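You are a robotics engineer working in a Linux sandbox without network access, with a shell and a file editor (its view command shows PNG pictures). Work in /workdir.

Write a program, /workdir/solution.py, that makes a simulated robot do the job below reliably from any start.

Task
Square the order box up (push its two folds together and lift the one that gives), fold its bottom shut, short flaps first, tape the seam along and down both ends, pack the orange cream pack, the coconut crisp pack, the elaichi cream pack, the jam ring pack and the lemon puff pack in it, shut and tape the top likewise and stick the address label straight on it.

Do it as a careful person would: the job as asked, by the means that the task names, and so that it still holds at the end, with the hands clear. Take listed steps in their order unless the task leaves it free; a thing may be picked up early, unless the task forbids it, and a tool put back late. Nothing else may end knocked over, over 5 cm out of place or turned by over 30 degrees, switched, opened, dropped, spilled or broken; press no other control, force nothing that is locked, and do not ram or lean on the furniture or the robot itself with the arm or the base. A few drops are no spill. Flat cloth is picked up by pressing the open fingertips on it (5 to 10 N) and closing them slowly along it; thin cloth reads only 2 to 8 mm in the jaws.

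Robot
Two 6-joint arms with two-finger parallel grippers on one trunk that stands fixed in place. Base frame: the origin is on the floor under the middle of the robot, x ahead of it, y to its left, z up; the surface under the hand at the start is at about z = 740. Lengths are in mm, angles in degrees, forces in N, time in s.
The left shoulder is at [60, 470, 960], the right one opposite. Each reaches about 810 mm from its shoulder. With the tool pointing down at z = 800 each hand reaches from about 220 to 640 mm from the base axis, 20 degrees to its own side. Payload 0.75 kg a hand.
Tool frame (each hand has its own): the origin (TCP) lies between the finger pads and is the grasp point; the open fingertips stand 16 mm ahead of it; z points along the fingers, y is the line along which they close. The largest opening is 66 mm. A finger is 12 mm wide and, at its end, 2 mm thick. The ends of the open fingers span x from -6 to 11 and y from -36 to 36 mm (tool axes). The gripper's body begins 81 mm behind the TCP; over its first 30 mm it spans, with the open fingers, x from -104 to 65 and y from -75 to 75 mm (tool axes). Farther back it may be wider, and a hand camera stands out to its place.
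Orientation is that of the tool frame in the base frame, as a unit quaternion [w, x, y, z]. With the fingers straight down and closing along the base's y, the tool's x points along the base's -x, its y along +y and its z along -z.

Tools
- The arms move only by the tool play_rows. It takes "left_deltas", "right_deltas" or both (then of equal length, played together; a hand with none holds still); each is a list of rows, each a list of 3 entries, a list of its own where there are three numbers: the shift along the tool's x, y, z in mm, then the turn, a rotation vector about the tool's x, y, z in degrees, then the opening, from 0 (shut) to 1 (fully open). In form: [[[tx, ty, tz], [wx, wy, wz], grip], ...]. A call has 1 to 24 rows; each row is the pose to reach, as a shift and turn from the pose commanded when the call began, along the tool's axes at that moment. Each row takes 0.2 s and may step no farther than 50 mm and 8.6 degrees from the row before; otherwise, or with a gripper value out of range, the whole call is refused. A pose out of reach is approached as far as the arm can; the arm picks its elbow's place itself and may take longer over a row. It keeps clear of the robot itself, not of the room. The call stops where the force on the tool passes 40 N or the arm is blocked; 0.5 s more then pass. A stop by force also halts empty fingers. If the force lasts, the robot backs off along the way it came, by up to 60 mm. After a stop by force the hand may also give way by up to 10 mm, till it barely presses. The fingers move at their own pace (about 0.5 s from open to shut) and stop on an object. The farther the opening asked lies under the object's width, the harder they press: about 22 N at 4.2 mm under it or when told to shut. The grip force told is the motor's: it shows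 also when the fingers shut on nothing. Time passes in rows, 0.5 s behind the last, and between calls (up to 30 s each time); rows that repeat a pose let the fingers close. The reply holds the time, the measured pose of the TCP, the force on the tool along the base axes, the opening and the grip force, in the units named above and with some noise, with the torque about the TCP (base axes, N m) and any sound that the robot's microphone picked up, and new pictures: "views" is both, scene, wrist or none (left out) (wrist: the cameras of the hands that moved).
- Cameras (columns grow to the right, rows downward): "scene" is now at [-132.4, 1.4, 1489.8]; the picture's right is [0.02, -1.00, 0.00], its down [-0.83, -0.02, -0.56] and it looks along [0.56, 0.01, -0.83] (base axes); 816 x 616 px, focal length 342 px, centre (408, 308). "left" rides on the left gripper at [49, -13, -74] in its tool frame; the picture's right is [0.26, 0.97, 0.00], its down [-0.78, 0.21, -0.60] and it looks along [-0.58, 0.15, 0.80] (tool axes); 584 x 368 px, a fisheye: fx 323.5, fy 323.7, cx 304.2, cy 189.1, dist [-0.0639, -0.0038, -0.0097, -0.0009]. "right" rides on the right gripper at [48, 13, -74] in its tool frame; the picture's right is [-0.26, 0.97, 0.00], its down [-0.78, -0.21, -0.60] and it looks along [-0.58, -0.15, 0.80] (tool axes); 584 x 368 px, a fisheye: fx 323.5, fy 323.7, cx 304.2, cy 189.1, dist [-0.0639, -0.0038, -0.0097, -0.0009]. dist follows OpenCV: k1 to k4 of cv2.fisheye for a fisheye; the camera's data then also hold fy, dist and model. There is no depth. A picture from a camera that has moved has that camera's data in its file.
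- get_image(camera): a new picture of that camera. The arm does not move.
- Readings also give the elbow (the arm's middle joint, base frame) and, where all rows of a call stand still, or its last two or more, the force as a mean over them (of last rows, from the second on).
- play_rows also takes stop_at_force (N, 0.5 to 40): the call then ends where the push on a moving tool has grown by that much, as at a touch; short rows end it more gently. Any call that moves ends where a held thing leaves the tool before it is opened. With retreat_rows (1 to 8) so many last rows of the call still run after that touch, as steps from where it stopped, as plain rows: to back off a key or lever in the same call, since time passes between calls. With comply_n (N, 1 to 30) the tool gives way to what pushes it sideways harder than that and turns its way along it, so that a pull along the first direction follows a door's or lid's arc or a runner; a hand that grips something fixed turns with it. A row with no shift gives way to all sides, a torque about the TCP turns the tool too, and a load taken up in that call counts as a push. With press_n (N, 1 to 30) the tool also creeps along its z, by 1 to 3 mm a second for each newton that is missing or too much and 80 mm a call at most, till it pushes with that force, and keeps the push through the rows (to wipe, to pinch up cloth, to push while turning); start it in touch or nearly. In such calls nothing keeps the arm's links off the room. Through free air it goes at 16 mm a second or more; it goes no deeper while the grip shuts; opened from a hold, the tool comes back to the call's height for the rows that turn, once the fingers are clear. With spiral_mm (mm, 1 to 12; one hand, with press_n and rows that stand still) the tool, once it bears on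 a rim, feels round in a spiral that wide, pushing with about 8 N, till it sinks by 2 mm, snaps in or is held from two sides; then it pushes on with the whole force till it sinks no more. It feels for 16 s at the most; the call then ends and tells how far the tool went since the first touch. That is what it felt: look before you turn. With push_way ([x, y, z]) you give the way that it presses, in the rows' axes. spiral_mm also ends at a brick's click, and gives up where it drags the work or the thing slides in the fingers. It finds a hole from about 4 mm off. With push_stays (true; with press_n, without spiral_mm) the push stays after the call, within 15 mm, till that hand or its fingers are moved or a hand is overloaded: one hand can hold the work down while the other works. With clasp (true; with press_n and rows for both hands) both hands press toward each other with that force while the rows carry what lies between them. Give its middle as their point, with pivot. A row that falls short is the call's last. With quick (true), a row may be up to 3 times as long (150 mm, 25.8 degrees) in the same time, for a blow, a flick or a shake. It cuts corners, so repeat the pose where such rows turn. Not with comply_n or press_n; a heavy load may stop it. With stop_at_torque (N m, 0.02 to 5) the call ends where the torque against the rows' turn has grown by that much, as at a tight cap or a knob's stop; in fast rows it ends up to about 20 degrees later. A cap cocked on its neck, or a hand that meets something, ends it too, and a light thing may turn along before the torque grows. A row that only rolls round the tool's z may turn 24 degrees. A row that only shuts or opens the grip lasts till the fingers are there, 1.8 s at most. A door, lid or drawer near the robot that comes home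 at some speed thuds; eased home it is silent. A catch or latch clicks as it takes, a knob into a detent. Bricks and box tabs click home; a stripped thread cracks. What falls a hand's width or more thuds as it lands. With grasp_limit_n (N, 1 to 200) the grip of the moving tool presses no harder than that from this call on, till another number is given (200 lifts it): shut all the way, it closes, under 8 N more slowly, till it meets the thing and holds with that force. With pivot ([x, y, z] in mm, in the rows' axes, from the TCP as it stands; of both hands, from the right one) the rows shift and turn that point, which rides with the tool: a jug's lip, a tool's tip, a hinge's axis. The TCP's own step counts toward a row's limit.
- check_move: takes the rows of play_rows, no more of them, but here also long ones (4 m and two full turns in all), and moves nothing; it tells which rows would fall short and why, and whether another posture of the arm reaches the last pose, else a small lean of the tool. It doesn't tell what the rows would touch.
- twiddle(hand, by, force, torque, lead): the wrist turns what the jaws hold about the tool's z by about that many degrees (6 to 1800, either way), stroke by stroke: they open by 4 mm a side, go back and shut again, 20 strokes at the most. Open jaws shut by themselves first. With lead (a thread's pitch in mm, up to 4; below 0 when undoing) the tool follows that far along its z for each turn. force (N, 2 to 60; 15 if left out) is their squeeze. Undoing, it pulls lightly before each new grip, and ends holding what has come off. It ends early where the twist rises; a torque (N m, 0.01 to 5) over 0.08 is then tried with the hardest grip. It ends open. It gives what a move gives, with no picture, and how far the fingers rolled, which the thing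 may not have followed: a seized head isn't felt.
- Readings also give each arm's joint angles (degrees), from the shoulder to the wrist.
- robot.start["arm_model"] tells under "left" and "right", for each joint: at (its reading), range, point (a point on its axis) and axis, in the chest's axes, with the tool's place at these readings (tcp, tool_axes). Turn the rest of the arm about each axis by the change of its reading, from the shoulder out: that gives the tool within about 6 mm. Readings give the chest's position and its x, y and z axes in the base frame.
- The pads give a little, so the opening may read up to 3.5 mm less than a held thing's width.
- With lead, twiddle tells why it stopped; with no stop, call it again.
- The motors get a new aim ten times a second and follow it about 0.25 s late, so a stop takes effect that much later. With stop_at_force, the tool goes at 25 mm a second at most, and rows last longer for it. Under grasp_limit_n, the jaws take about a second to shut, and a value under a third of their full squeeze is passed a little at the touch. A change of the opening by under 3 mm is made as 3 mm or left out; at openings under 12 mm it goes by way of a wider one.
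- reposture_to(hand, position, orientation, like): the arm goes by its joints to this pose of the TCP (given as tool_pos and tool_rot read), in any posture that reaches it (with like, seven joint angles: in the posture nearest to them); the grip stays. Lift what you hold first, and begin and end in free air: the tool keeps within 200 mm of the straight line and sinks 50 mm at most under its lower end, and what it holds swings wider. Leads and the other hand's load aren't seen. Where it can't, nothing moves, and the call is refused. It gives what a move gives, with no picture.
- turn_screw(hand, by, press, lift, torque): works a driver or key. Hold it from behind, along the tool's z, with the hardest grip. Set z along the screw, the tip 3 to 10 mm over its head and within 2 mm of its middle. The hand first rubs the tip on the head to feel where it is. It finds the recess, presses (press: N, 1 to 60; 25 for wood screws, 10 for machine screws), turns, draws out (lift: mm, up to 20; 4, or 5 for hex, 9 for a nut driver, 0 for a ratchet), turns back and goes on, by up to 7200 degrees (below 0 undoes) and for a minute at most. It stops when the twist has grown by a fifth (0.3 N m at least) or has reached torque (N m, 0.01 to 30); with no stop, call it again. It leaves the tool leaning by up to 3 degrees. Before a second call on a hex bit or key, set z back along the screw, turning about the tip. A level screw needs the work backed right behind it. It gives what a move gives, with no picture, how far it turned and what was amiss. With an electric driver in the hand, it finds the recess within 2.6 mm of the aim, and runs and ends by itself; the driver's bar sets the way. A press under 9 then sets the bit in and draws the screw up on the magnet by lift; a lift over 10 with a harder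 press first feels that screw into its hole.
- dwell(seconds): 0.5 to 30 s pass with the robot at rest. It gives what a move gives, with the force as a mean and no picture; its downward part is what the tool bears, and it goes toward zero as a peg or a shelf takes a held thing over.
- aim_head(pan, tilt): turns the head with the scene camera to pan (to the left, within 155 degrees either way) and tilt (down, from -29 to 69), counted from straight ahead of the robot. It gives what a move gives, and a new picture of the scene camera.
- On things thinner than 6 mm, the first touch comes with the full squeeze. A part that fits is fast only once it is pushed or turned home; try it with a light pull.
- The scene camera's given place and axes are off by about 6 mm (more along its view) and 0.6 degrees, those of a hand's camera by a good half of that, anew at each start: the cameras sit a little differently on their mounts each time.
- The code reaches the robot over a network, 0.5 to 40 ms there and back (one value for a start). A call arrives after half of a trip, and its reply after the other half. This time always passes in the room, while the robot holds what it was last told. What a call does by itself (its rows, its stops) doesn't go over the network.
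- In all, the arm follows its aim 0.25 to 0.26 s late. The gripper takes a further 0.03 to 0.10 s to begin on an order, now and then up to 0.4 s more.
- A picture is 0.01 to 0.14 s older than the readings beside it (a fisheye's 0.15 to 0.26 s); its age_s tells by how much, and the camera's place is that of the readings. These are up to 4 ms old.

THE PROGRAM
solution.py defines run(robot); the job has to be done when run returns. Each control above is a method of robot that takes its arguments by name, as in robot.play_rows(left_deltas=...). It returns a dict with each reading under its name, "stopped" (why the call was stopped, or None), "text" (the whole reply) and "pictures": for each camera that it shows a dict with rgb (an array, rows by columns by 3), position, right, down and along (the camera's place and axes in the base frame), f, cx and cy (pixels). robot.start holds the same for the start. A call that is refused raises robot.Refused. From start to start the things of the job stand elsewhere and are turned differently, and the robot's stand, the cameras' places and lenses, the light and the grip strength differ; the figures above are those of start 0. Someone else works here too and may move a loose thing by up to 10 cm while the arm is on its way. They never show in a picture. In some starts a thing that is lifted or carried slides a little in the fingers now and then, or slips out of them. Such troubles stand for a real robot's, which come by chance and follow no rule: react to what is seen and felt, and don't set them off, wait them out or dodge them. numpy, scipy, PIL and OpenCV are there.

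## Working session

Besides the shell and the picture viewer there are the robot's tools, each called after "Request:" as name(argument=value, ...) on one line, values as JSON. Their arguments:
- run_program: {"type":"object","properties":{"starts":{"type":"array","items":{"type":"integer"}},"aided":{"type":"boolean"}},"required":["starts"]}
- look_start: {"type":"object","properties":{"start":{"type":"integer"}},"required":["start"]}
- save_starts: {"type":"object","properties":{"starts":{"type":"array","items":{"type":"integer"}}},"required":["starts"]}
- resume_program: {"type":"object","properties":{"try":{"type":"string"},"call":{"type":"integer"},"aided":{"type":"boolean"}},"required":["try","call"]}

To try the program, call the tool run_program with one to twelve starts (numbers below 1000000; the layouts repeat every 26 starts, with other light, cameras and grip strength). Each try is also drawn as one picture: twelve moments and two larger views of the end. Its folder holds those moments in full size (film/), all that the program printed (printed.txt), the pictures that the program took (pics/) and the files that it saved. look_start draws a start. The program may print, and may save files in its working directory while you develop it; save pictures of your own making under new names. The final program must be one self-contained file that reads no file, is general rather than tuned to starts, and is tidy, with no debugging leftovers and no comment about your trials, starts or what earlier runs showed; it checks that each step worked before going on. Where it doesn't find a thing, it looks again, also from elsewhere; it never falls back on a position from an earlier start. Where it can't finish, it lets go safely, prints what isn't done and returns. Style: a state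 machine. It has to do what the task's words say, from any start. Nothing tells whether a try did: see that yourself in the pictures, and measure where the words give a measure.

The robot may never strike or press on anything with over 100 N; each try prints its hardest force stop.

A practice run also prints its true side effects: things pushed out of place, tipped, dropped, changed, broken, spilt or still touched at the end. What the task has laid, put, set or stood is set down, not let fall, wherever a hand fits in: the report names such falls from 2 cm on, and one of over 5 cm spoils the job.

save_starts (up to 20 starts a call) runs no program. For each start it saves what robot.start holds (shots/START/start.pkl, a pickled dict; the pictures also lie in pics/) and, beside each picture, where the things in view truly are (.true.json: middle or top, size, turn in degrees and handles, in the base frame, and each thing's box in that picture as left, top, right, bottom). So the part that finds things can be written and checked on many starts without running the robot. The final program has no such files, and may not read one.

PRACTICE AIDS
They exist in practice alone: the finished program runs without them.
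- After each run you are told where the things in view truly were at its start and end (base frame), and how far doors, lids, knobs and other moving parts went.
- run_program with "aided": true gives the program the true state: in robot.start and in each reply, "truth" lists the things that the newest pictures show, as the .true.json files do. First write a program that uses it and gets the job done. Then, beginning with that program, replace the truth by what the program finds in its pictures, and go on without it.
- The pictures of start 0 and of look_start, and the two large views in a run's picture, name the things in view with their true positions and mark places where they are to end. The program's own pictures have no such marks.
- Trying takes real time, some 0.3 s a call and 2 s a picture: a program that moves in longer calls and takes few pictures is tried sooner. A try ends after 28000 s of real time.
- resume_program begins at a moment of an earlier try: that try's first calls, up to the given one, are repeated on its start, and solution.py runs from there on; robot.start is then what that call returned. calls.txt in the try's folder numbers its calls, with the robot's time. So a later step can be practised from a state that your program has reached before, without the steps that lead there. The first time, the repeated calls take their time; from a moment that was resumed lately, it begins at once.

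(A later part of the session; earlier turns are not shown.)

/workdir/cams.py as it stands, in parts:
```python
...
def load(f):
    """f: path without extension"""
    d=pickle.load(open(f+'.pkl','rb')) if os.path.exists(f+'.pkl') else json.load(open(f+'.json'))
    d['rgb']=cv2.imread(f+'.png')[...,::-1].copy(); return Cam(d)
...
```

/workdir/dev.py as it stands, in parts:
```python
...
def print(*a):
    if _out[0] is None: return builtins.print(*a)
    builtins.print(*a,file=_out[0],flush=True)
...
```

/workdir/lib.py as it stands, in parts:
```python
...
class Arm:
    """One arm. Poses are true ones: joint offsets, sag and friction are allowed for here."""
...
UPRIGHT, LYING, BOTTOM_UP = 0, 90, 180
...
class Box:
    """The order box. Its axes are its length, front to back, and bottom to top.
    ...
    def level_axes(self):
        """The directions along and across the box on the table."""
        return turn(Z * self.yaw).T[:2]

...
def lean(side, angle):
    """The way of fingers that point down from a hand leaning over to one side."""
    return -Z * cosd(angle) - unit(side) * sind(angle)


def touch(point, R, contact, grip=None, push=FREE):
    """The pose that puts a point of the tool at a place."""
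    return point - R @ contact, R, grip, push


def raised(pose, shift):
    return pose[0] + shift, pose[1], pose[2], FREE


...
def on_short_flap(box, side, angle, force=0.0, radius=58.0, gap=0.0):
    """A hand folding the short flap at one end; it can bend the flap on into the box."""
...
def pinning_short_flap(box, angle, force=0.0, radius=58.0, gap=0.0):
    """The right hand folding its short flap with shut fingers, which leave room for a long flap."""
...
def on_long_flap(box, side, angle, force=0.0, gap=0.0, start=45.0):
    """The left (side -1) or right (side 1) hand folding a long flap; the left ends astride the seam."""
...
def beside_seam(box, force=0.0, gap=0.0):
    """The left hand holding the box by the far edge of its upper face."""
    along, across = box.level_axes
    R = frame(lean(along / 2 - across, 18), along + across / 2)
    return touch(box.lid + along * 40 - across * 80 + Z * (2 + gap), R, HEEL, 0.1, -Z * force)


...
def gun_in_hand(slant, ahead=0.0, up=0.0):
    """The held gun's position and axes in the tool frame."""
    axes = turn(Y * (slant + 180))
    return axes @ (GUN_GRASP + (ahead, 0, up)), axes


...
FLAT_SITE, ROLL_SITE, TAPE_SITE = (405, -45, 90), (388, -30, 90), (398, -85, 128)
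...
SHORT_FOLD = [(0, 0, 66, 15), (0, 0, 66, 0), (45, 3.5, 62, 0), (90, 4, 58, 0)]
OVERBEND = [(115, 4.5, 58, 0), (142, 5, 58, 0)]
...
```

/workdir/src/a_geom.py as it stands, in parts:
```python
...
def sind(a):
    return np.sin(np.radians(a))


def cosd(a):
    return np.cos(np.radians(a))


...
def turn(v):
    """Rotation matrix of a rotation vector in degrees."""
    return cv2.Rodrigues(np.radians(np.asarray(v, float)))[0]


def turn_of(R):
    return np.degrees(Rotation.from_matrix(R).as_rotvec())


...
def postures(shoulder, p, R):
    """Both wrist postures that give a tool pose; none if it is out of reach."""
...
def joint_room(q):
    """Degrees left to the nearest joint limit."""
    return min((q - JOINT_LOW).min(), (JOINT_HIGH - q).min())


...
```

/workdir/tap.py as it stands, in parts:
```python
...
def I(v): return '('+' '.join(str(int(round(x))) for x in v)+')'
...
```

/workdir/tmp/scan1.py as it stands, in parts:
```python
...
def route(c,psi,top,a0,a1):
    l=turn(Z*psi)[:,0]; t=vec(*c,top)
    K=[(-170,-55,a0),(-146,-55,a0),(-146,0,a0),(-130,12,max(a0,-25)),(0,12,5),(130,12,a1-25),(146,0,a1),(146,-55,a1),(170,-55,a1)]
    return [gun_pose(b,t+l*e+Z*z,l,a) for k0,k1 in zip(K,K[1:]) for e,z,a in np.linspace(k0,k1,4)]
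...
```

```bash
cd /workdir && grep -n "^def " steps.py && sed -n '/^def short_/,/^def top_flaps/p' steps.py | head -120; cat runs/040_start1/solution.py runs/042_start1/solution.py runs/043_start1/solution.py | cut -c1-220
```

```text
3:def both(b,*W,**k): return b.move({b.left:[w[0] for w in W],b.right:[w[1] for w in W]},**k)
4:def keys(K,n=6):
6:def site(b):
9:def blocks(b,top=1030,gun=True):
14:def reach(b,arm,route): travel(b,arm,posture_for(arm,route)); say(arm.name,I(arm.q))
15:def lean(way,a): return -Z*cosd(a)-unit(way)*sind(a)
16:def yaw_by_flaps(b,c1,psi1,loads=(1,1)):
28:def short_flaps(b,deep=142):
43:def long_flaps(b):
65:def guard(f):
72:def gun_in_hand(b,keep=True):
81:def gun_pose(b,p,d,a,f=O):
84:def take_gun(b,g):
90:def roller(b):
97:def put_gun(b):
101:def peek(b,arm,target,way,dist=200):
108:def place_point(arm,q,point):
114:def flip(b,arm,q1,n=5):
118:def flip(b,arm,q1,n=5):
121:def tape(b,a0=-15,a1=70):
133:def put_gun(b):
139:def yaw_by_walls(b,c1,psi1,z=27,off=55,f=4):
150:def turn_over(b,c1,way=1,f=10):
166:def site(b):
173:def short_pose(b,p,l,w):
183:def packs_in(b,c,l,w):
188:def pack_one(b,name,c,l,w,e0,e1,probe=False,t=20):
202:def site(b):
206:def pack_one(b,name,c,l,w,e0,e1,floor,t=20):
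216:def top_flaps(b):
245:def take_gun(b,g):
def short_flaps(b,deep=142):
    p,l,w=site(b)
    def flap(a,t,out=0,r=55,f=0):
        res=[]
        for s,arm in zip((1,-1),b.arms):
            n=s*l*cosd(a)+Z*sind(a); T=frame(lean(s*l,t+(15*(a<60) if s>0 else 0)) if s>0 else lean(-l*min(1,a/90+.3)+w*max(0,1-a/90),t+10*max(0,1-a/90)),w*s); arm.contact=vec(8 if a<80 else 2,0,17)
            res.append((p+s*l*130+Z*49+r*(Z*cosd(a)-s*l*sind(a))+n*(4+out)-T@arm.contact,T,.5,-n*f))
        return res
    K=[(0,15,15,66,0),(0,15,0,66,0),(45,15,0,62,4),(90,15,0,58,5),(115,15,0,58,5),(deep,15,0,58,5)]
    blocks(b)
    for i,a in enumerate(b.arms): reach(b,a,[flap(*k)[i] for k in [(0,15,25,90)]+K])
    for k,ks in keys([(0,15,25,90,0)]+K): both(b,*[flap(*k) for k in ks],step=10); show(b,k,*b.arms)
    b.call('dwell',seconds=20); show(b,'held')
    both(b,flap(115,15,0,58,2),flap(90,15),flap(70,15),flap(45,15,0,80),step=15); 
    both(b,flap(15,20,0,115)); show(b,'free')
def long_flaps(b):
    p,l,w=site(b); L,R=b.arms
    def flap(a,out=0,f=0,gap=12,roll=0):
        res=[]
        for s,arm in((-1,L),(1,R)):
            n=s*w*cosd(a)+Z*sind(a)
            if s<0: T=turn(l*roll)@turn(Z*-25)@frame(lean(l,35-a/4.5),w); arm.contact=vec(8-12*np.clip(a/60,0,1),-22,17)
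            else: T=frame(lean(w-l*.6,45),l); arm.contact=min((vec(-4,0,17),vec(8,0,17)),key=lambda c:n@T@c)
            res.append((p+l*(45-s*gap)+s*w*90+Z*53+69*(Z*cosd(a)-s*w*sind(a))+n*(4+out)-T@arm.contact,T,.66 if s<0 else 0,-n*f))
        return res
    K=[(0,0,0,12,0),(20,0,5,12,5),(45,0,6,20,20),(70,0,6,28,20),(85,0,7,30,12),(90,0,7,30,0)]
    blocks(b)
    for i,a in enumerate(b.arms): t=flap(0,17)[i]; reach(b,a,[(t[0]+Z*40,t[1]),t]+[flap(*k)[i] for k in K])
    both(b,[(*a.goal,t[2]) for a,t in zip(b.arms,flap(0))],wait=2); both(b,flap(0,17))
    for k,ks in keys(K):
        st=both(b,*[flap(*k) for k in ks],step=10); show(b,k,*b.arms)
        if st: return
    b.look(); b.call('dwell',seconds=10); show(b,'held')
    q,T=L.goal; L.contact=TIP*Z; b.go(L,(q,T,None,-Z*15)); show(b,'press',L)
    q,T=R.goal; b.go(R,(q,T,None,O),(q+Z*30-l*10+w*10,T),(q+Z*70-l*40+w*40,T)); show(b,'alone',L)
    blocks(b,945); travel(b,R,REST['right']); b.look(); show(b,'end',L)

def guard(f):
    def run(robot):
        try: f(robot)
        except Exception as e:
            if robot.__class__.__name__=='Fake': raise
            import traceback; say('FAILED',repr(e),[t.lineno for t in traceback.extract_tb(e.__traceback__)])
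    return run
def gun_in_hand(b,keep=True):
    g=b.robot.now.get('red tape gun'); R=b.right
    if not g: say('   gun not seen'); return
    p,T=R.pose; c=T.T@(np.array(g['centre'])-p); d=T.T@(np.array(g['centre'])-g['handles'][0])
    a=np.degrees(np.arctan2(d[2],-d[0])); u=vec(-cosd(a),0,sind(a)); G=np.column_stack([u,Y,np.cross(u,Y)])
    say('   gun pivot %.1f twist %.1f'%(a,(d[1]-17.3)/1.63),'centre',I(G.T@c))
    if keep:
        R.gun=G; R.contact=c+G@vec(141.5,-50.5,0); R.load=(4.5,c+G@vec(25,0,0))
        R.carried=c+np.vstack([lattice((-153,-100,-40),(-30,-5),(-20,20)),lattice((-20,34,90),(-48,8,62),(-29,29)),lattice((125,153),(-62,-22),(-29,29))])@G.T
def gun_pose(b,p,d,a,f=O):
    u=-Z*cosd(a)-d*sind(a); v=-d*cosd(a)+Z*sind(a); T=np.column_stack([u,v,np.cross(u,v)])@b.right.gun.T
    return p-T@b.right.contact,T,0,f
def take_gun(b,g):
    R=b.right; u,v,w=turn(Z*g['yaw']).T
    p=np.array(g['centre'])-u*55.3-v*17.3-Z*10; T=frame(-Z*cosd(30)+u*sind(30),v); R.contact=TIP*Z; b.gun_home=(p,T)
    b.go(R,(*R.goal,.7)); reach(b,R,[(p+Z*80,T),(p,T)]); b.go(R,(p,T),step=15); b.go(R,(p,T,0),wait=4); b.blocks.pop('red tape gun',0)
    R.load=(4.5,T.T@u*80); b.go(R,(p+Z*40,T),step=8); b.look(R); show(b,'lifted',R)
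    u=vec(-cosd(30),0,sind(30)); R.gun=np.column_stack([u,Y,np.cross(u,Y)]); R.contact=R.gun@vec(197,-33,10); gun_in_hand(b)
def roller(b):
    g=b.robot.now.get('red tape gun')
    if not g or b.robot.robot.__class__.__name__=='Fake': return 'gun?'
    p,l,w=site(b); c=np.array(g['centre']); d=unit(c-g['handles'][0]); n=unit(np.cross(d,-l)); m=np.cross(n,d)
    u=d*cosd(10.5)-m*sind(10.5); v=np.cross(n,u); r=c+141.5*u-50.5*v-p-Z*57
    R=b.right; q,T=R.pose; k=q+T@R.contact-p-Z*57
    return f'roller{I([r@l,r@w,r[2]])} a{np.degrees(np.arctan2(-u@l,-u[2])):.0f} kin{I([k@l,k@w,k[2]])} push{I([R.felt@l,R.felt@w,R.felt[2]])} F{I([R.force@l,R.force@w,R.force[2]])} o{R.opening:.0f} {extra(b.robot.reply)}'
def put_gun(b):
    R=b.right; p,T=b.gun_home; T=T@turn(Y*-3)
    reach(b,R,[(p+Z*150,T),(p,T)]); b.go(R,(p+Z*20,T),step=15); b.go(R,(p+Z*2,T),step=5); R.load=(0,O); R.carried=np.zeros((0,3)); R.contact=TIP*Z
    b.go(R,(p,T,.7),wait=3); b.go(R,(p+Z*90,T)); b.blocks['red tape gun']=Block(p+Z*10+unit(T[:,2]*vec(1,1,0))*55,(310,125,60),turn(Z*heading(T[:,2])))
def peek(b,arm,target,way,dist=200):
    opts=[]
    for up in(Z,-Z,X,-X,Y,-Y):
        if abs(up@unit(way))>.9: continue
        opts+=[q for q in postures(arm.shoulder,*lookpose(arm,target,way,dist,up)) if joint_room(q)>6 and clearance(b,arm,q)>25]
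    if not opts: say('no view'); return
    travel(b,arm,min(opts,key=lambda q:np.abs(q-arm.q).sum())); return b.look(arm)
def place_point(arm,q,point):
    q=q.copy()
    for _ in range(12):
        p,T=chain(arm.shoulder,q)[:2]; at=p+T@arm.contact
        q[:3]+=np.linalg.solve(jacobian(arm.shoulder,q,at)[:3,:3],point-at)
    return q
def flip(b,arm,q1,n=5):
    q0=arm.goal_q; P=[(lambda p,T:p+T@arm.contact)(*chain(arm.shoulder,q)[:2]) for q in(q0,q1)]
    for k in np.linspace(0,1,n+1)[1:]:
        q=place_point(arm,q0+(q1-q0)*k,P[0]+(P[1]-P[0])*k); b.swing(arm,q); say(b.robot.n,I(q),I(arm.q),roller(b)); gun_in_hand(b,False)
def flip(b,arm,q1,n=5):
    q0=arm.goal_q; P=[(lambda p,T:p+T@arm.contact)(*chain(arm.shoulder,q)[:2]) for q in(q0,q1)]
    for k in np.linspace(0,1,n+1)[1:]: b.swing(arm,place_point(arm,q0+(q1-q0)*k,P[0]+(P[1]-P[0])*k))
def tape(b,a0=-15,a1=70):
    L,R=b.arms; p,l,w=site(b); top=p+Z*57
    def at(e,z,a=0,fe=0,fz=0,ew=0): return gun_pose(b,top+l*e+Z*z+w*ew,l,a,l*fe-Z*fz)
    def go(*K):
        for k in K: st=b.go(R,at(*k),step=8,wait=1); say(b.robot.n,k,roller(b).split('F(')[0],b.robot.reply.get('heard',''),st or '')
    K=[(-165,60,a0),(-165,-50,a0),(-146,-50,a0,3),(-124,-50,a0,8),(-124,-25,a0,8),(-124,6,a0,8),(-150,6,a0),(-150,34,-10),(-111,34,-10),(-111,14,-10),(-111,14,-10,0,7),(-80,12,-10,0,7),(-45,12,-10,0,7),(-45,12,-10),(-45,36,-10)]
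    route=[at(*k) for k in K]; q=[q for q in postures(R.shoulder,*route[0][:2])][0]; travel(b,R,q); go(*K[1:9]); b.look(R); go(*K[9:]); b.look()
    q,T=L.goal; b.go(L,(q,T,None,O),(q+Z*20,T),step=10); T=frame(lean(l*.5-w,18),l+w*.5); q=top-w*80+l*40-T@vec(-4,0,17); L.contact=vec(-4,0,17)
    b.go(L,(q+Z*25,T,.1)); b.go(L,(q,T),(q,T,None,-Z*18),step=10); show(b,'hold',L)
    flip(b,R,postures(R.shoulder,*at(-45,40,24)[:2])[1])
    go((-50,12,24),(-50,12,24,0,7),(30,12,26,0,7),(90,12,38,0,7),(124,12,48,0,7),(128,16,52),(165,16,62),(160,-8,a1),(146,-8,a1,-6),(146,-55,a1,-6),(175,-55,60),(200,-35,52),(208,0,48),(208,60,45))
    q,T=L.goal; b.go(L,(q,T,None,O),(q+Z*30,T),step=10)
def put_gun(b):
    R=b.right; p,T=b.gun_home; T=T@turn(Y*-3)
    q=max(postures(R.shoulder,p+Z*20,T),key=joint_room); hi=R.solve(p+Z*130,T,q); say(I(q),I(hi))
    travel(b,R,hi); flip(b,R,q,3); b.go(R,(p+Z*2,T),step=5); R.load=(0,O); R.carried=np.zeros((0,3)); R.contact=TIP*Z
    b.go(R,(p,T,.7),wait=3); flip(b,R,R.solve(p+Z*90,T),3); b.blocks['red tape gun']=Block(p+Z*10+unit(T[:,2]*vec(1,1,0))*55,(310,125,60),turn(Z*heading(T[:,2])))

def yaw_by_walls(b,c1,psi1,z=27,off=55,f=4):
    c,l,_=site(b); psi=heading(l); sg=np.sign(psi1-psi)
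    def at(c,psi,out,f=0,up=0):
        l,w,_=turn(Z*psi).T; res=[]
        for s,a in zip((1,-1),b.arms):
            T=frame(lean(s*l,24),-w*s); a.contact=vec(-4,0,17); res.append((c+s*l*(134+out)+s*w*sg*off+Z*(z+up)-T@a.contact,T,.8,-s*l*f))
        return res
    W=[at(c+(c1-c)*k,psi+(psi1-psi)*k,0,f) for k in np.linspace(0,1,10)]
    for i,a in enumerate(b.arms): reach(b,a,[w[i] for w in [at(c,psi,20,0,60),at(c,psi,15)]+W])
import sys; sys.path.insert(0,'/workdir')
from steps import *
def run(robot):
    b=restore(robot,'038_start1',116); L,R=b.arms; VERB[0]=False
    c1=vec(390,-80,884)
    yaw_by_flaps(b,c1,135)
    if robot.__class__.__name__=='Fake':
        import steps; steps.site=lambda b:(c1,turn(Z*135)[:,0],turn(Z*135)[:,1])
    short_flaps(b); long_flaps(b)
import sys; sys.path.insert(0,'/workdir')
from steps import *
@guard
def run(robot):
    b=restore(robot,'040_start1',129); L,R=b.arms; VERB[0]=False
    if robot.__class__.__name__!='Fake': b.call('dwell',seconds=.5)
    both(b,[(a.goal[0]+Z*45,a.goal[1]) for a in b.arms])
    short_flaps(b); long_flaps(b)
import sys; sys.path.insert(0,'/workdir')
from steps import *
@guard
def run(robot):
    b=restore(robot,'042_start1',147); L,R=b.arms; VERB[0]=False
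    long_flaps(b)
```

```bash
cd /workdir && cat > tmp/r1.py <<'EOF'
import sys; sys.path.insert(0,'/workdir')
from tap import *
st=pickle.load(open('/workdir/shots/1/start.pkl','rb')); L,R=Arm('left',st),Arm('right',st)
def show(arm,route):
    for first in postures(arm.shoulder,*route[0][:2]):
        q=first; out=[]
        for p,T,*_ in route:
            f=postures(arm.shoulder,p,T)
            if not f: out.append('X'); continue
            q=min(f,key=lambda n:np.abs(n-q).sum()); out.append(I(q))
        print(' '.join(out))
def room(arm,route):
    best=-99
    for first in postures(arm.shoulder,*route[0][:2]):
        q,room=first,joint_room(first)
        for (p0,R0,*_),(p1,R1,*_) in zip(route,route[1:]):
            tw=turn_of(R0.T@R1); n=int(max(np.linalg.norm(p1-p0)/30,np.linalg.norm(tw)/6))+1
            for k in np.linspace(0,1,n+1)[1:]:
                f=postures(arm.shoulder,p0+(p1-p0)*k,R0@turn(tw*k)); new=min(f,key=lambda x:np.abs(x-q).sum(),default=q+90)
                room=min(room,joint_room(new),abs(new[4])-4,2*(22-np.abs(new-q).max())); q=new
        best=max(best,room)
    return round(best)
if __name__=='__main__':
    b=Box(*TAPE_SITE,BOTTOM_UP)
    for s,a in((1,L),(-1,R)): show(a,[on_short_flap(b,s,*k) for k in [(0,0,90,25),*SHORT_FOLD,*OVERBEND]])
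EOF
python tmp/r1.py
```

```text
(-63 4 94 7 52 166) (-63 7 96 7 48 165) (-63 10 92 7 49 166) (-61 26 67 3 68 170) (-60 35 59 2 71 171) (-60 35 64 2 66 171) (-61 33 73 3 60 170)
(-63 4 94 -173 -52 -14) (-63 7 96 -173 -48 -15) (-63 10 92 -173 -49 -14) (-61 26 67 -177 -68 -10) (-60 35 59 -178 -71 -9) (-60 35 64 -178 -66 -9) (-61 33 73 -177 -60 -10)
(25 13 80 13 65 75) (26 13 85 13 60 75) (28 13 85 13 60 77) (30 27 66 17 85 82) (34 31 66 15 84 84) (34 32 69 15 80 83) (32 34 71 15 77 80)
(25 13 80 -167 -65 -105) (26 13 85 -167 -60 -105) (28 13 85 -167 -60 -103) (30 27 66 -163 -85 -98) (34 31 66 -165 -84 -96) (34 32 69 -165 -80 -97) (32 34 71 -165 -77 -100)
```

```bash
cd /workdir && cat > tmp/r2.py <<'EOF'
from r1 import *
mid,ax=gun_in_hand(32); contact=mid+ax@ROLLER
def roller(box,spot,height,slope,*a):
    along=box.level_axes[0]; ahead,aside=lean(along,slope),-along*cosd(slope)+Z*sind(slope)
    T=np.column_stack([ahead,aside,np.cross(ahead,aside)])@ax.T
    return touch(box.lid+along*spot+Z*(height+2),T,contact)
K1=[(-165,60,-15),(-168,-48,-15),(-130,-48,-15),(-130,6,-15),(-150,34,-10),(-111,14,-10),(-45,12,-10),(-45,36,-10)]
K2=[(-45,40,24),(-50,12,24),(30,12,26),(90,12,38),(128,12,48),(165,16,62),(160,-8,70),(146,-45,70),(175,-50,60),(200,-35,52),(208,0,48),(208,60,45)]
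def rooms(x,y,yaw,roll):
    b=Box(x,y,yaw,roll,bottom=OPEN if roll else SHUT); S=[(0,0,90,25),*SHORT_FOLD]
    r=[room(L,[on_short_flap(b,1,*k) for k in S+OVERBEND+SHORT_RETURN]),
       room(R,[on_short_flap(b,-1,*k) for k in S+OVERBEND+SHORT_RETURN] if roll else [pinning_short_flap(b,*k) for k in S+[(94,16,25)]])]
    for a,s in((L,-1),(R,1)): r.append(room(a,[raised(on_long_flap(b,s,0,0,17,45 if roll else 0),Z*40)]+[on_long_flap(b,s,*k,0,45 if roll else 0) for k in LONG_FOLD]))
    r.append(room(L,[on_long_flap(b,-1,90),beside_seam(b)]))
    r+=[room(R,[roller(b,*k) for k in K]) for K in(K1,K2)]
    return r
if __name__=='__main__':
  for roll in(180,0):
    print(roll)
    for x,y in((380,-85),(398,-85),(420,-85),(398,-60),(398,-110),(380,-50),(420,-120)):
        print(x,y,*[f'{yaw}:'+I(rooms(x,y,yaw,roll)) for yaw in(122,128,134,140,146,152)])
EOF
cd tmp && python r2.py
```

```text
180
380 -85 122:(-2 32 21 15 -99 -3 -99) 128:(6 32 13 20 13 11 -99) 134:(14 31 5 26 5 22 -99) 140:(20 31 -3 32 -3 30 23) 146:(20 29 -99 33 -99 29 17) 152:(21 24 -99 33 -99 19 3)
398 -85 122:(-4 32 23 16 -99 0 -99) 128:(4 31 15 22 -99 13 -99) 134:(12 31 7 27 7 23 -99) 140:(18 29 -1 33 -1 30 25) 146:(19 25 -99 33 -99 25 14) 152:(19 19 -99 33 -99 -99 -1)
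420 -85 122:(-4 32 25 19 -99 3 -99) 128:(2 31 17 24 -99 15 -99) 134:(9 28 9 30 -99 24 -99) 140:(16 24 1 33 1 28 21) 146:(16 17 -99 33 -99 7 9) 152:(16 -99 -99 33 -99 -99 -99)
398 -60 122:(-4 32 25 16 -99 -99 -99) 128:(2 31 17 21 17 8 -99) 134:(10 30 9 26 9 19 -99) 140:(18 26 1 32 1 27 -99) 146:(21 20 -99 33 -99 24 17) 152:(22 -99 -99 33 -99 -99 3)
398 -110 122:(-3 32 21 17 -99 6 -99) 128:(5 32 13 23 -99 18 -99) 134:(12 31 6 29 -99 27 -99) 140:(14 31 -2 33 -2 31 23) 146:(14 28 -99 33 -99 27 10) 152:(13 23 -99 33 -99 -99 -99)
380 -50 122:(-4 32 24 15 23 -99 -99) 128:(4 31 16 19 16 4 -99) 134:(12 31 8 24 8 16 -99) 140:(20 28 0 30 0 25 -99) 146:(24 24 -99 33 -99 27 21) 152:(25 15 -99 33 -99 -99 9)
420 -120 122:(-4 32 22 20 -99 11 -99) 128:(3 31 14 26 -99 22 -99) 134:(8 31 7 32 -99 30 23) 140:(8 29 -1 33 -99 29 17) 146:(-99 24 -99 33 -99 17 3) 152:(-99 17 -99 34 -99 -99 -99)
0
380 -85 122:(-2 33 23 7 13 -1 -99) 128:(7 33 15 13 15 10 -99) 134:(15 28 6 19 6 16 4) 140:(21 19 -2 24 -2 23 15) 146:(22 -99 -99 30 -99 30 10) 152:(24 -99 -99 36 -99 32 -5)
398 -85 122:(-4 33 25 8 5 5 -99) 128:(4 31 17 14 14 12 -99) 134:(13 23 8 20 8 18 6) 140:(20 -99 0 26 0 25 16) 146:(21 -99 -99 32 -99 31 9) 152:(22 -99 -99 36 -99 31 -13)
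420 -85 122:(-4 32 22 10 -99 9 -99) 128:(2 25 19 16 5 13 -99) 134:(10 12 10 22 10 20 7) 140:(18 -99 2 28 2 26 14) 146:(20 -99 -99 34 -99 32 8) 152:(21 -99 -99 35 -99 27 -99)
398 -60 122:(-4 32 27 6 15 -99 -99) 128:(3 28 19 12 19 10 -99) 134:(12 19 10 18 10 16 -99) 140:(20 -99 1 24 1 22 11) 146:(23 -99 -99 30 -99 29 11) 152:(24 -99 -99 35 -99 31 1)
398 -110 122:(-3 33 21 10 -99 8 -99) 128:(6 32 15 16 -99 14 -99) 134:(14 25 6 22 6 20 13) 140:(18 15 -2 28 -2 27 13) 146:(19 -99 -99 33 -99 32 7) 152:(19 -99 -99 36 -99 31 -99)
380 -50 122:(-4 34 27 4 22 -99 -99) 128:(5 31 18 10 18 9 -99) 134:(13 24 9 16 9 14 -99) 140:(22 10 0 22 0 20 7) 146:(23 -99 -99 28 -99 27 14) 152:(23 -99 -99 34 -99 32 8)
420 -120 122:(-4 33 13 13 -99 10 -99) 128:(4 28 16 19 -99 16 4) 134:(12 19 8 24 -99 23 15) 140:(15 -99 0 30 0 30 10) 146:(15 -99 -99 36 -99 32 -5) 152:(13 -99 -99 36 -99 29 -99)
```

```bash
cd /workdir/tmp && cat > r3.py <<'EOF'
from r2 import *
for yaw in(128,136,144):
  for roll in(180,0):
    b=Box(398,-85,yaw,roll,bottom=OPEN if roll else SHUT); print('yaw',yaw,roll)
    if roll: show(L,[on_long_flap(b,-1,*k) for k in LONG_FOLD]+[beside_seam(b)])
    show(R,[roller(b,*k) for k in K2])
EOF
python r3.py | cut -c1-330
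```

```text
yaw 128 180
(-45 22 75 -22 55 -140) (-47 24 70 -22 60 -145) (-46 28 67 -34 67 -145) (-49 30 65 -30 69 -148) (-53 32 63 -19 70 -153) (-58 34 60 -5 72 -160) X
(-45 22 75 158 -55 40) (-47 24 70 158 -60 35) (-46 28 67 146 -67 35) (-49 30 65 150 -69 32) (-53 32 63 161 -70 27) (-58 34 60 175 -72 20) X
(61 3 84 -45 48 -154) (60 2 90 -49 43 -149) (72 10 80 -55 54 -142) (83 27 61 -63 70 -145) (89 44 37 -67 80 -156) X X X X X X X
(61 3 84 135 -48 26) (60 2 90 131 -43 31) (72 10 80 125 -54 38) (83 27 61 117 -70 35) (89 44 37 113 -80 24) X X X X X X X
yaw 128 0
(61 4 100 -60 37 -133) (60 5 104 -67 34 -126) (72 13 94 -67 46 -123) (83 29 75 -69 63 -129) (89 44 55 -71 74 -140) X X X X X X X
(61 4 100 120 -37 47) (60 5 104 113 -34 54) (72 13 94 113 -46 57) (83 29 75 111 -63 51) (89 44 55 109 -74 40) X X X X X X X
yaw 136 180
(-49 18 81 -15 49 -153) (-50 21 75 -17 55 -156) (-49 24 73 -31 59 -153) (-51 27 71 -28 62 -156) (-55 31 66 -17 66 -163) (-60 34 60 -2 71 -170) (-47 48 35 -16 88 -120)
(-49 18 81 165 -49 27) (-50 21 75 163 -55 24) (-49 24 73 149 -59 27) (-51 27 71 152 -62 24) (-55 31 66 163 -66 17) (-60 34 60 178 -71 10) (-47 48 35 164 -88 60)
(58 0 87 -36 40 -165) (57 0 93 -40 35 -161) (70 5 87 -51 46 -148) (84 17 75 -63 61 -144) (91 30 62 -69 71 -148) (97 49 38 -75 81 -161) (98 54 39 -80 82 -161) (98 52 50 -81 80 -152) (98 50 46 -76 79 -150) (97 49 39 -70 79 -152) (97 49 30 -67 81 -158) X
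(58 0 87 144 -40 15) (57 0 93 140 -35 19) (70 5 87 129 -46 32) (84 17 75 117 -61 36) (91 30 62 111 -71 32) (97 49 38 105 -81 19) (98 54 39 100 -82 19) (98 52 50 99 -80 28) (98 50 46 104 -79 30) (97 49 39 110 -79 28) (97 49 30 113 -81 22) X
yaw 136 0
(58 2 103 -55 28 -143) (57 3 107 -63 24 -134) (70 8 101 -68 37 -126) (84 21 88 -73 55 -126) (91 33 74 -74 66 -133) (97 51 51 -78 78 -146) (98 59 46 -82 80 -148) (98 60 53 -83 79 -141) (98 56 52 -78 76 -138) (97 52 51 -74 74 -138) (97 48 50 -70 74 -141) (96 44 44 -67 76 -148)
(58 2 103 125 -28 37) (57 3 107 117 -24 46) (70 8 101 112 -37 54) (84 21 88 107 -55 54) (91 33 74 106 -66 47) (97 51 51 102 -78 34) (98 59 46 98 -80 32) (98 60 53 97 -79 39) (98 56 52 102 -76 42) (97 52 51 106 -74 42) (97 48 50 110 -74 39) (96 44 44 113 -76 32)
yaw 144 180
(-52 15 85 -7 46 -168) (-54 19 78 -10 51 -170) (-52 22 78 -27 52 -164) (-54 25 74 -24 56 -167) (-57 30 67 -13 63 -174) (-62 35 58 0 72 179) (-48 42 47 -14 80 -128)
(-52 15 85 173 -46 12) (-54 19 78 170 -51 10) (-52 22 78 153 -52 16) (-54 25 74 156 -56 13) (-57 30 67 167 -63 6) (-62 35 58 -180 -72 -1) (-48 42 47 166 -80 52)
(54 -2 90 -23 34 179) (53 -2 95 -25 29 -179) (68 0 93 -45 37 -157) (84 9 87 -63 52 -144) (93 19 79 -71 63 -144) (101 33 66 -78 74 -150) (102 39 68 -83 76 -148) (101 39 74 -85 74 -141) (101 37 71 -79 72 -140) (101 34 67 -73 70 -141) (100 31 62 -69 71 -147) (99 30 51 -64 74 -157)
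(54 -2 90 157 -34 -1) (53 -2 95 155 -29 1) (68 0 93 135 -37 23) (84 9 87 117 -52 36) (93 19 79 109 -63 36) (101 33 66 102 -74 30) (102 39 68 97 -76 32) (101 39 74 95 -74 39) (101 37 71 101 -72 40) (101 34 67 107 -70 39) (100 31 62 111 -71 33) (99 30 51 116 -74 23)
yaw 144 0
(54 0 105 -41 19 -161) (53 2 108 -52 15 -150) (68 4 107 -67 28 -130) (84 13 99 -77 47 -124) (93 24 90 -79 59 -127) (101 39 75 -82 71 -136) (102 46 72 -86 75 -136) (101 49 76 -89 74 -129) (101 44 76 -84 70 -127) (101 40 75 -79 67 -127) (100 35 73 -75 66 -131) (99 29 69 -69 67 -140)
(54 0 105 139 -19 19) (53 2 108 128 -15 30) (68 4 107 113 -28 50) (84 13 99 103 -47 56) (93 24 90 101 -59 53) (101 39 75 98 -71 44) (102 46 72 94 -75 44) (101 49 76 91 -74 51) (101 44 76 96 -70 53) (101 40 75 101 -67 53) (100 35 73 105 -66 49) (99 29 69 111 -67 40)
```

```bash
cd /workdir && for r in 040 042 043 054 061 062; do echo "== $r"; grep -o "^[0-9]* \([^L]\{0,30\}\)\|box([0-9 -]*) l[0-9-]*" runs/${r}_start1/out.txt | paste -sd' ' | sed 's/ box/ /g' | cut -c1-900; done; sed -n '/^def top_flaps/,$p' steps.py
```

```text
== 040
126 pinch  (394 -55 884) l93 127 turned  (390 -77 898) l135 129 down (389 -77 884) l135/-0  130 (0, 5, 0, 62, 0)  (389 -77 884) l135 131 (45, 20, 0, 62, 4)  (389 -77 884) l135 132 (90, 25, 0, 58, 5)  (389 -77 884) l135 133 (115, 25, 0, 58, 5)  (391 -75 884) l135 134 (136, 25, 0, 58, 5)  (392 -74 884) l135 135 held (392 -74 884) l135/0 w 137 free (389 -81 884) l135/0 w 145 (25, 0, 2.5, 5)  (403 -73 884) l135 146  146 (50, 0, 5, 20)  (423 -58 884) l140 147  147 (75, 0, 6, 30)  (429 -50 884) l142 148  148 (90, 0, 7, 32)  (438 -41 884) l144 151 held (437 -41 884) l144/-0  152 press  (437 -41 884) l144 153 alone  (433 -46 884) l145 156 end  (433 -46 884) l145
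== 042
139 (0, 15, 15, 66, 0)  (389 -77 884) l135 140 (0, 15, 0, 66, 0)  (389 -77 884) l135 141 (45, 15, 0, 62, 4)  (387 -75 884) l135 142 (90, 15, 0, 58, 5)  (387 -74 884) l134 143 (115, 15, 0, 58, 5)  (387 -74 884) l134 144 (142, 15, 0, 58, 5)  (387 -74 884) l135 145 held (387 -75 884) l135/-0  147 free (387 -75 884) l135/0 w 154 (25, 0, 2.5, 12)  (393 -72 883) l133 155 (50, 0, 5, 20)  (392 -73 883) l133 156 (75, 0, 6, 25)  (403 -64 883) l135 157 (90, 0, 7, 25)  (406 -62 883) l135 160 held (406 -62 882) l135/0 w 161 press  (406 -62 882) l135 162 alone  (388 -81 882) l135 165 end  (387 -81 882) l134
== 043
154 (20, 0, 5, 12, 5)  (393 -75 883) l136 155 (45, 0, 6, 20, 20)  (392 -74 883) l137 156 (70, 0, 6, 28, 20)  (403 -65 883) l144 157 (85, 0, 7, 30, 12)  (400 -66 883) l144 158 (90, 0, 7, 30, 0)  (401 -65 883) l144 161 held (401 -65 883) l144/0 w 162 press  (401 -65 883) l144 163 alone  (400 -65 883) l144 166 end  (400 -65 883) l144
== 054
181 (-170, -50, -15) roller(-168 - 182 (-146, -50, -15, 3) roller(-14 183 (-124, -50, -15, 8) roller(-14 184 (-124, -25, -15, 8) roller(-14 185 (-124, 6, -15, 8) roller(-145  186 (-150, 6, -15) roller(-167 -7  187 (-150, 34, -10) roller(-169 -9 188 (-111, 34, -10) roller(-127 -9 191 (-111, 14, -10) roller(-122 -9 192 (-111, 14, -10, 0, 7) roller(- 193 (-80, 12, -10, 0, 7) roller(-8 194 (-45, 12, -10, 0, 7) roller(-4 195 (-45, 12, -10) roller(-42 4 11 196 (-45, 36, -10) roller(-42 0 34 201 hold  (399 -67 883) l143 207 (-50, 12, 24) roller(-43 -3 11 208 (-50, 12, 24, 0, 7) roller(-43 209 (30, 12, 26, 0, 7) roller(15 1 210 (90, 12, 38, 0, 7) roller(80 1 211 (124, 12, 48, 0, 7) roller(115 212 (128, 16, 52) roller(123 -2 17 213 (165, 16, 62) roller(160 -8 18 214 (160, -8, 70) roller(155 -12 - 215 (146, -8, 70, -6) roller(147 9 216 (146, -55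, 70, -6) roller(150  217 (144, -55, 45, -5) roller(1
== 061
412 pinch  (381 45 795) l91 413 turned  (387 -76 809) l136 416 down (386 -76 795) l136/-0  419 moved (386 -76 795) l136/-0 433 (0, 15, 15, 66, 0)  (386 -76 795) l136 434 (0, 15, 0, 66, 0)  (386 -76 795) l136 435 (45, 15, 0, 62, 3)  (386 -76 795) l136 436 (90, 15, 0, 58, 3)  (386 -76 795) l136 437 (115, 15, 0, 58, 4)  (386 -76 795) l136 438 (142, 15, 0, 58, 5)  (386 -76 795) l136 439 (90, 15, 0, 25, 6, 0, 12) R(44 (386 -76 795) l136 440 (94, 15, 0, 25, 16, 0, 12) R(4 (386 -76 795) l136 444 free (386 -76 795) l135/-0  454 (0, 0, 0, 12, 0, 0)  (386 -76 795) l135 455 (20, 0, 4, 12, 5, 0)  (386 -77 795) l136 456 (50, 0, 5, 20, 20, 10)  (382 -82 795) l139 459 let go (381 -83 794) l139/0 467 (0, 0, 0, 12, 0, 0) R(323 -167 (380 -83 794) l139 468 (20, 0, 4, 12, 5, 0) R(342 -15 (380 -83 794) l139 469 (50, 0, 5, 20, 20, 10) R(367 - (380 -83 794) l139 472 (70, 0, 6, 28, 20, 30)  (378 -78 794) l141 4
== 062
504 (-165, -50, -15) roller(-169 2 505 (-146, -50, -15, 3) roller(-14 506 (-124, -50, -15, 8) roller(-14 507 (-124, -25, -15, 8) roller(-14 508 (-124, 6, -15, 8) roller(-146  509 (-150, 6, -15) roller(-170 6 - 510 (-150, 34, -10) roller(-166 6  511 (-111, 34, -10) roller(-126 8  514 (-111, 14, -10) roller(-118 4  515 (-111, 14, -10, 0, 7) roller(- 516 (-80, 12, -10, 0, 7) roller(-9 517 (-45, 12, -10, 0, 7) roller(-5 518 (-45, 12, -10) roller(-54 7 9) 519 (-45, 36, -10) roller(-53 7 29 524 hold  (370 -69 794) l142 530 (-50, 12, 24) roller(-54 10 10 531 (-50, 12, 24, 0, 7) roller(-57 532 (30, 12, 26, 0, 7) roller(20 1 533 (90, 12, 38, 0, 7) roller(80 1 534 (124, 12, 48, 0, 7) roller(115 535 (128, 16, 52) roller(126 14 14 536 (165, 16, 62) roller(165 21 13 537 (160, -8, 70) roller(158 26 -1 538 (146, -8, 70, -6) roller(148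 1 539 (146, -55, 70, -6) roller(147  540 (175, -55, 60) roller(191 2
def top_flaps(b):
    p,l,w=site(b); L,R=b.arms
    def short(s,a,t,out=0,r=58,f=0,g=.5,e=0):
        arm=L if s>0 else R; n=s*l*cosd(a)+Z*sind(a); T=frame(lean(l,t+15*np.clip(1-a/60,0,1)),w) if s>0 else frame(lean(-l,30*(1-a/90)),l); arm.contact=vec(8 if a<80 else 2,0,17) if s>0 else vec(2,2,17); g=g*(s>0)
        return (p+s*l*130+w*e+Z*49+r*(Z*cosd(a)-s*l*sind(a))+n*(4+out)-T@arm.contact,T,g,-n*f)
    def long(s,a,out=0,f=0,gap=12,roll=0,mid=45):
        arm=L if s<0 else R; n=s*w*cosd(a)+Z*sind(a)
        if s<0: T=turn(l*roll)@turn(Z*-25)@frame(lean(l,35-a/4.5),w); arm.contact=vec(8-12*np.clip(a/60,0,1),-22,17)
        else: T=frame(lean(w-l*.6,45),l); arm.contact=min((vec(-4,0,17),vec(8,0,17)),key=lambda c:n@T@c)
        return (p+l*(mid-s*gap)+s*w*90+Z*53+71*(Z*cosd(a)-s*w*sind(a))+n*(4+out)-T@arm.contact,T,.66 if s<0 else 0,-n*f)
    K=[(0,15,25,90,0),(0,15,15,66,0),(0,15,0,66,0),(45,15,0,62,3),(90,15,0,58,3)]; KL=[(90,15,0,58,3),(115,15,0,58,4),(142,15,0,58,5)]; KR=[(90,15,0,58,3,0,0),(90,15,0,25,6,0,12),(94,15,0,25,16,0,12)]
    blocks(b,945,False)
    for a,s,more in((L,1,KL),(R,-1,KR)): reach(b,a,[short(s,*k) for k in K+more])
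    for k,ks in keys(K): both(b,*[(short(1,*k),short(-1,*k)) for k in ks],step=10); show(b,k,*b.arms)
    for k,ks in keys(KL): b.go(L,*[short(1,*k) for k in ks],step=10); show(b,k,L)
    for k,ks in keys(KR): b.go(R,*[short(-1,*k) for k in ks],step=10); show(b,k,R)
    b.call('dwell',seconds=10); b.go(L,*[short(1,*k) for k in[(115,15,0,58,2),(90,15),(70,15),(45,15,0,80),(15,20,0,115)]],step=15); b.look(); show(b,'free')
    K=[(0,17,0,12,0,0),(0,0,0,12,0,0),(20,0,4,12,5,0),(50,0,5,20,20,10)]; K2=[K[-1],(70,0,6,28,20,30),(85,0,7,30,12,45),(90,0,7,30,0,45)]
    for a,s in((L,-1),(R,1)):
        if s>0:
            q,T=R.goal; b.go(R,(q,T,None,O),(q+Z*25,T),(q+Z*110-l*50,T),step=15); show(b,'let go')
        t=long(s,*K[0]); reach(b,a,[(t[0]+Z*40,t[1])]+[long(s,*k) for k in K+K2]); b.go(a,(*a.goal,t[2]),wait=2); b.go(a,t)
        for k,ks in keys(K): b.go(a,*[long(s,*k) for k in ks],step=10); show(b,k,a)
        b.look()
    for k,ks in keys(K2): both(b,*[(long(-1,*k),long(1,*k)) for k in ks],step=10); show(b,k,*b.arms)
    b.look(); b.call('dwell',seconds=10); show(b,'held')
    q,T=L.goal; L.contact=TIP*Z; b.go(L,(q,T,None,-Z*15)); show(b,'press',L)
    q,T=R.goal; b.go(R,(q,T,None,O),(q+Z*30-l*10+w*10,T),(q+Z*70-l*40+w*40,T)); show(b,'alone',L)
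    blocks(b,860,False); travel(b,R,REST['right']); b.look(); show(b,'end',L)
def take_gun(b,g):
    R=b.right; u,v,w=turn(Z*g['yaw']).T
    p=np.array(g['centre'])-u*55.3-v*17.3-Z*10; T=frame(-Z*cosd(30)+u*sind(30),v); R.contact=TIP*Z; b.gun_home=(p,T)
    b.go(R,(*R.goal,.7)); q=max(postures(R.shoulder,p,T),key=joint_room); travel(b,R,R.solve(p+Z*90,T,q)); flip(b,R,q,3); b.go(R,(p,T,0),wait=4); b.blocks.pop('red tape gun',0)
    R.load=(4.5,T.T@u*80); flip(b,R,R.solve(p+Z*60,T),2); b.look(R); show(b,'lifted',R)
    u=vec(-cosd(30),0,sind(30)); R.gun=np.column_stack([u,Y,np.cross(u,Y)]); R.contact=R.gun@vec(197,-33,10)
    if b.robot.robot.__class__.__name__=='Fake': c=R.gun@vec(55,17,10); R.carried=c+np.vstack([lattice((-153,-100,-40),(-30,-5),(-20,20)),lattice((-20,34,90),(-48,8,62),(-29,29)),lattice((125,153),(-62,-22),(-29,29))])@R.gun.T
    else: gun_in_hand(b)
```

```bash
cd /workdir && grep -E "^(18[1-9]|19[0-9]|2[0-2][0-9]) " runs/054_start1/out.txt | cut -c1-130; echo; grep -E "^5[0-4][0-9] " runs/062_start1/out.txt | cut -c1-130 | tail -14; cat runs/063_start1/out.txt | cut -c1-130 | tail -25
```

```text
181 (-170, -50, -15) roller(-168 -2 -51) a-15 kin(-167 -2 -50) push(0 1 0)   
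182 (-146, -50, -15, 3) roller(-145 1 -54) a-15 kin(-142 -1 -51) push(3 0 0)   
183 (-124, -50, -15, 8) roller(-146 -7 -64) a-7 kin(-116 -4 -50) push(8 1 0)   
184 (-124, -25, -15, 8) roller(-145 -8 -41) a-7 kin(-114 -3 -27) push(7 1 2)  rip 
185 (-124, 6, -15, 8) roller(-145 -9 -8) a-6 kin(-115 -4 6) push(6 0 2)  rip 
186 (-150, 6, -15) roller(-167 -7 -5) a-10 kin(-149 -4 6) push(0 0 0)   
187 (-150, 34, -10) roller(-169 -9 24) a-5 kin(-153 -2 33) push(0 -1 0)   
188 (-111, 34, -10) roller(-127 -9 21) a-6 kin(-112 -1 30) push(0 -2 1)   
191 (-111, 14, -10) roller(-122 -9 10) a-7 kin(-108 -5 19) push(0 -1 -3)   
192 (-111, 14, -10, 0, 7) roller(-118 -5 10) a-8 kin(-110 -4 16) push(0 0 -7)  rip 
193 (-80, 12, -10, 0, 7) roller(-80 4 11) a-12 kin(-87 1 10) push(0 -3 -8)  rip 
194 (-45, 12, -10, 0, 7) roller(-45 2 11) a-12 kin(-52 1 10) push(0 -3 -8)  rip 
195 (-45, 12, -10) roller(-42 4 11) a-12 kin(-49 1 10) push(0 -2 0)  rip 
196 (-45, 36, -10) roller(-42 0 34) a-12 kin(-48 -2 34) push(0 1 1)   
201 hold L(416 26 953) lag(0 2 -5) push(-1 0 -15) F(-1 1 20) o7 box(399 -67 883) l143/-0 w/-0 h/-90 e3 bbf=90 fbf=90 lbf=90 lw=92 
207 (-50, 12, 24) roller(-43 -3 11) a22 kin(-50 -5 14) push(0 4 1)   
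208 (-50, 12, 24, 0, 7) roller(-43 -4 10) a22 kin(-48 -5 13) push(0 3 -6)   
209 (30, 12, 26, 0, 7) roller(15 1 11) a29 kin(23 -2 9) push(1 3 -4)  rip 
210 (90, 12, 38, 0, 7) roller(80 1 10) a40 kin(87 1 7) push(1 1 -5)  rip, rip 
211 (124, 12, 48, 0, 7) roller(115 -1 10) a50 kin(124 1 4) push(1 0 -4)  rip, rip 
212 (128, 16, 52) roller(123 -2 17) a53 kin(130 -2 13) push(0 3 2)   
213 (165, 16, 62) roller(160 -8 18) a63 kin(166 -1 12) push(-1 3 1)   
214 (160, -8, 70) roller(155 -12 -6) a71 kin(160 0 -13) push(0 2 2)   
215 (146, -8, 70, -6) roller(147 9 -11) a69 kin(148 -1 -11) push(-7 1 1)  rip 
216 (146, -55, 70, -6) roller(150 36 -73) a64 kin(137 -2 -55) push(-5 3 1)  rip 
217 (144, -55, 45, -5) roller(153 27 -70) a39 kin(133 2 -56) push(-3 0 1)   
218 (144, -55, 30, -5) roller(167 21 -60) a23 kin(143 0 -51) push(-5 0 -1)   
219 (138, -55, 30, -7) roller(163 18 -57) a23 kin(140 0 -48) push(-8 -2 -4)   
220 (138, -65, 22, -7) roller(168 14 -52) a16 kin(145 -4 -46) push(-9 -5 -12)   
221 (175, -60, 30) roller(197 17 -70) a23 kin(175 1 -61) push(0 1 1)   
222 (220, -50, 45) roller(239 20 -65) a38 kin(222 1 -53) push(-1 2 1)  snap 
223 (240, 0, 45) roller(264 21 -20) a37 kin(245 3 -8) push(0 1 3)   
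224 (200, 50, 45) roller(224 23 29) a37 kin(206 4 41) push(0 0 3)   

530 (-50, 12, 24) roller(-54 10 10) a25 kin(-48 0 11) push(0 3 2)   
531 (-50, 12, 24, 0, 7) roller(-57 9 9) a26 kin(-48 -1 10) push(0 3 -5)  snap, rip 
532 (30, 12, 26, 0, 7) roller(20 14 10) a28 kin(27 0 9) push(1 1 -5)   
533 (90, 12, 38, 0, 7) roller(80 19 10) a40 kin(89 1 7) push(0 1 -5)  snap 
534 (124, 12, 48, 0, 7) roller(115 22 9) a50 kin(124 2 4) push(0 1 -4)   
535 (128, 16, 52) roller(126 14 14) a52 kin(131 -2 13) push(-1 3 1)   
536 (165, 16, 62) roller(165 21 13) a61 kin(168 -1 12) push(-1 2 2)   
537 (160, -8, 70) roller(158 26 -11) a69 kin(162 -2 -13) push(0 3 2)   
538 (146, -8, 70, -6) roller(148 19 -22) a64 kin(139 -4 -6) push(-5 3 0)  rip 
539 (146, -55, 70, -6) roller(147 27 -65) a65 kin(137 -3 -49) push(-5 2 -1)  rip, snap, rip 
540 (175, -55, 60) roller(191 25 -77) a52 kin(177 2 -62) push(0 0 2)   
541 (200, -35, 52) roller(209 16 -53) a45 kin(193 0 -39) push(2 0 2)   
542 (208, 0, 48) roller(218 11 -13) a42 kin(202 -2 -1) push(2 1 2)   
543 (208, 60, 45) roller(229 20 43) a38 kin(214 4 54) push(0 0 3)  snap 
532 (-48, 10, 24, 14) 8 roller(-58 4 10) a29 kin(-41 1 7) push(-2 0 -14) F(1 -2 14) tilt 87 [90.3, 90.1] 
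533 (-20, 10, 24, 14) 8 roller(-54 7 9) a32 kin(-32 4 4) push(2 -1 -12) F(-2 1 7) tilt 86 [90.3, 90.1] 
534 (10, 10, 26, 14) 8 roller(-24 6 10) a34 kin(-1 3 3) push(2 1 -11) F(-2 2 6) tilt 86 [90.3, 90.1] rip
535 (10, 10, 26, 7) 8 roller(-16 8 10) a33 kin(7 3 4) push(0 0 -5) F(-1 1 1) tilt 87 [90.3, 90.1] 
536 (35, 10, 28, 7) 2 roller(14 7 9) a33 kin(35 2 4) push(1 2 -2) F(-1 1 1) tilt 87 [90.3, 90.1] rip
537 (60, 10, 32, 7) 2 roller(38 8 10) a38 kin(60 2 2) push(0 2 -3) F(-2 3 -1) tilt 87 [90.3, 90.1] rip
538 (60, 24, 32, 0) 8 roller(54 -1 21) a34 kin(65 1 20) push(0 2 3) F(0 0 -6) tilt 90 [90.3, 90.0] 
539 (60, 24, 32, 0, -4.5, -8) 8 roller(49 -8 22) a35 kin(62 -7 20) push(0 2 3) F(2 -4 -4) tilt 94 [90.3, 90.0] 
540 (60, 10, 32, 0, -4.5, -8) 8 roller(49 -12 11) a35 kin(60 -9 9) push(0 3 2) F(0 0 -1) tilt 95 [90.3, 90.0] 
541 (60, 10, 32, 7, -4.5, -8) 8 roller(47 -13 11) a36 kin(61 -9 8) push(-1 2 -7) F(2 -2 6) tilt 94 [90.2, 90.0] rip
542 (90, 10, 38, 7, -4.5, -8) 8 roller(73 -11 11) a43 kin(87 -8 5) push(1 2 -5) F(-3 4 0) tilt 94 [90.2, 90.1] rip
543 (120, 10, 46, 7, -4.5, -8) 8 roller(105 -8 10) a50 kin(119 -6 3) push(0 1 -4) F(-4 3 0) tilt 93 [90.2, 90.1] rip
544 (120, 40, 46, 0, -4.5, -8) 8 roller(113 -10 38) a48 kin(126 -6 33) push(0 1 3) F(0 -1 -6) tilt 94 [90.2, 90.1] rip
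546 (-45, 50, 24, 0) 8 roller(-54 -2 46) a26 kin(-43 2 46) push(1 2 3) F(0 0 -2) tilt 90 [90.2, 90.0] 
```

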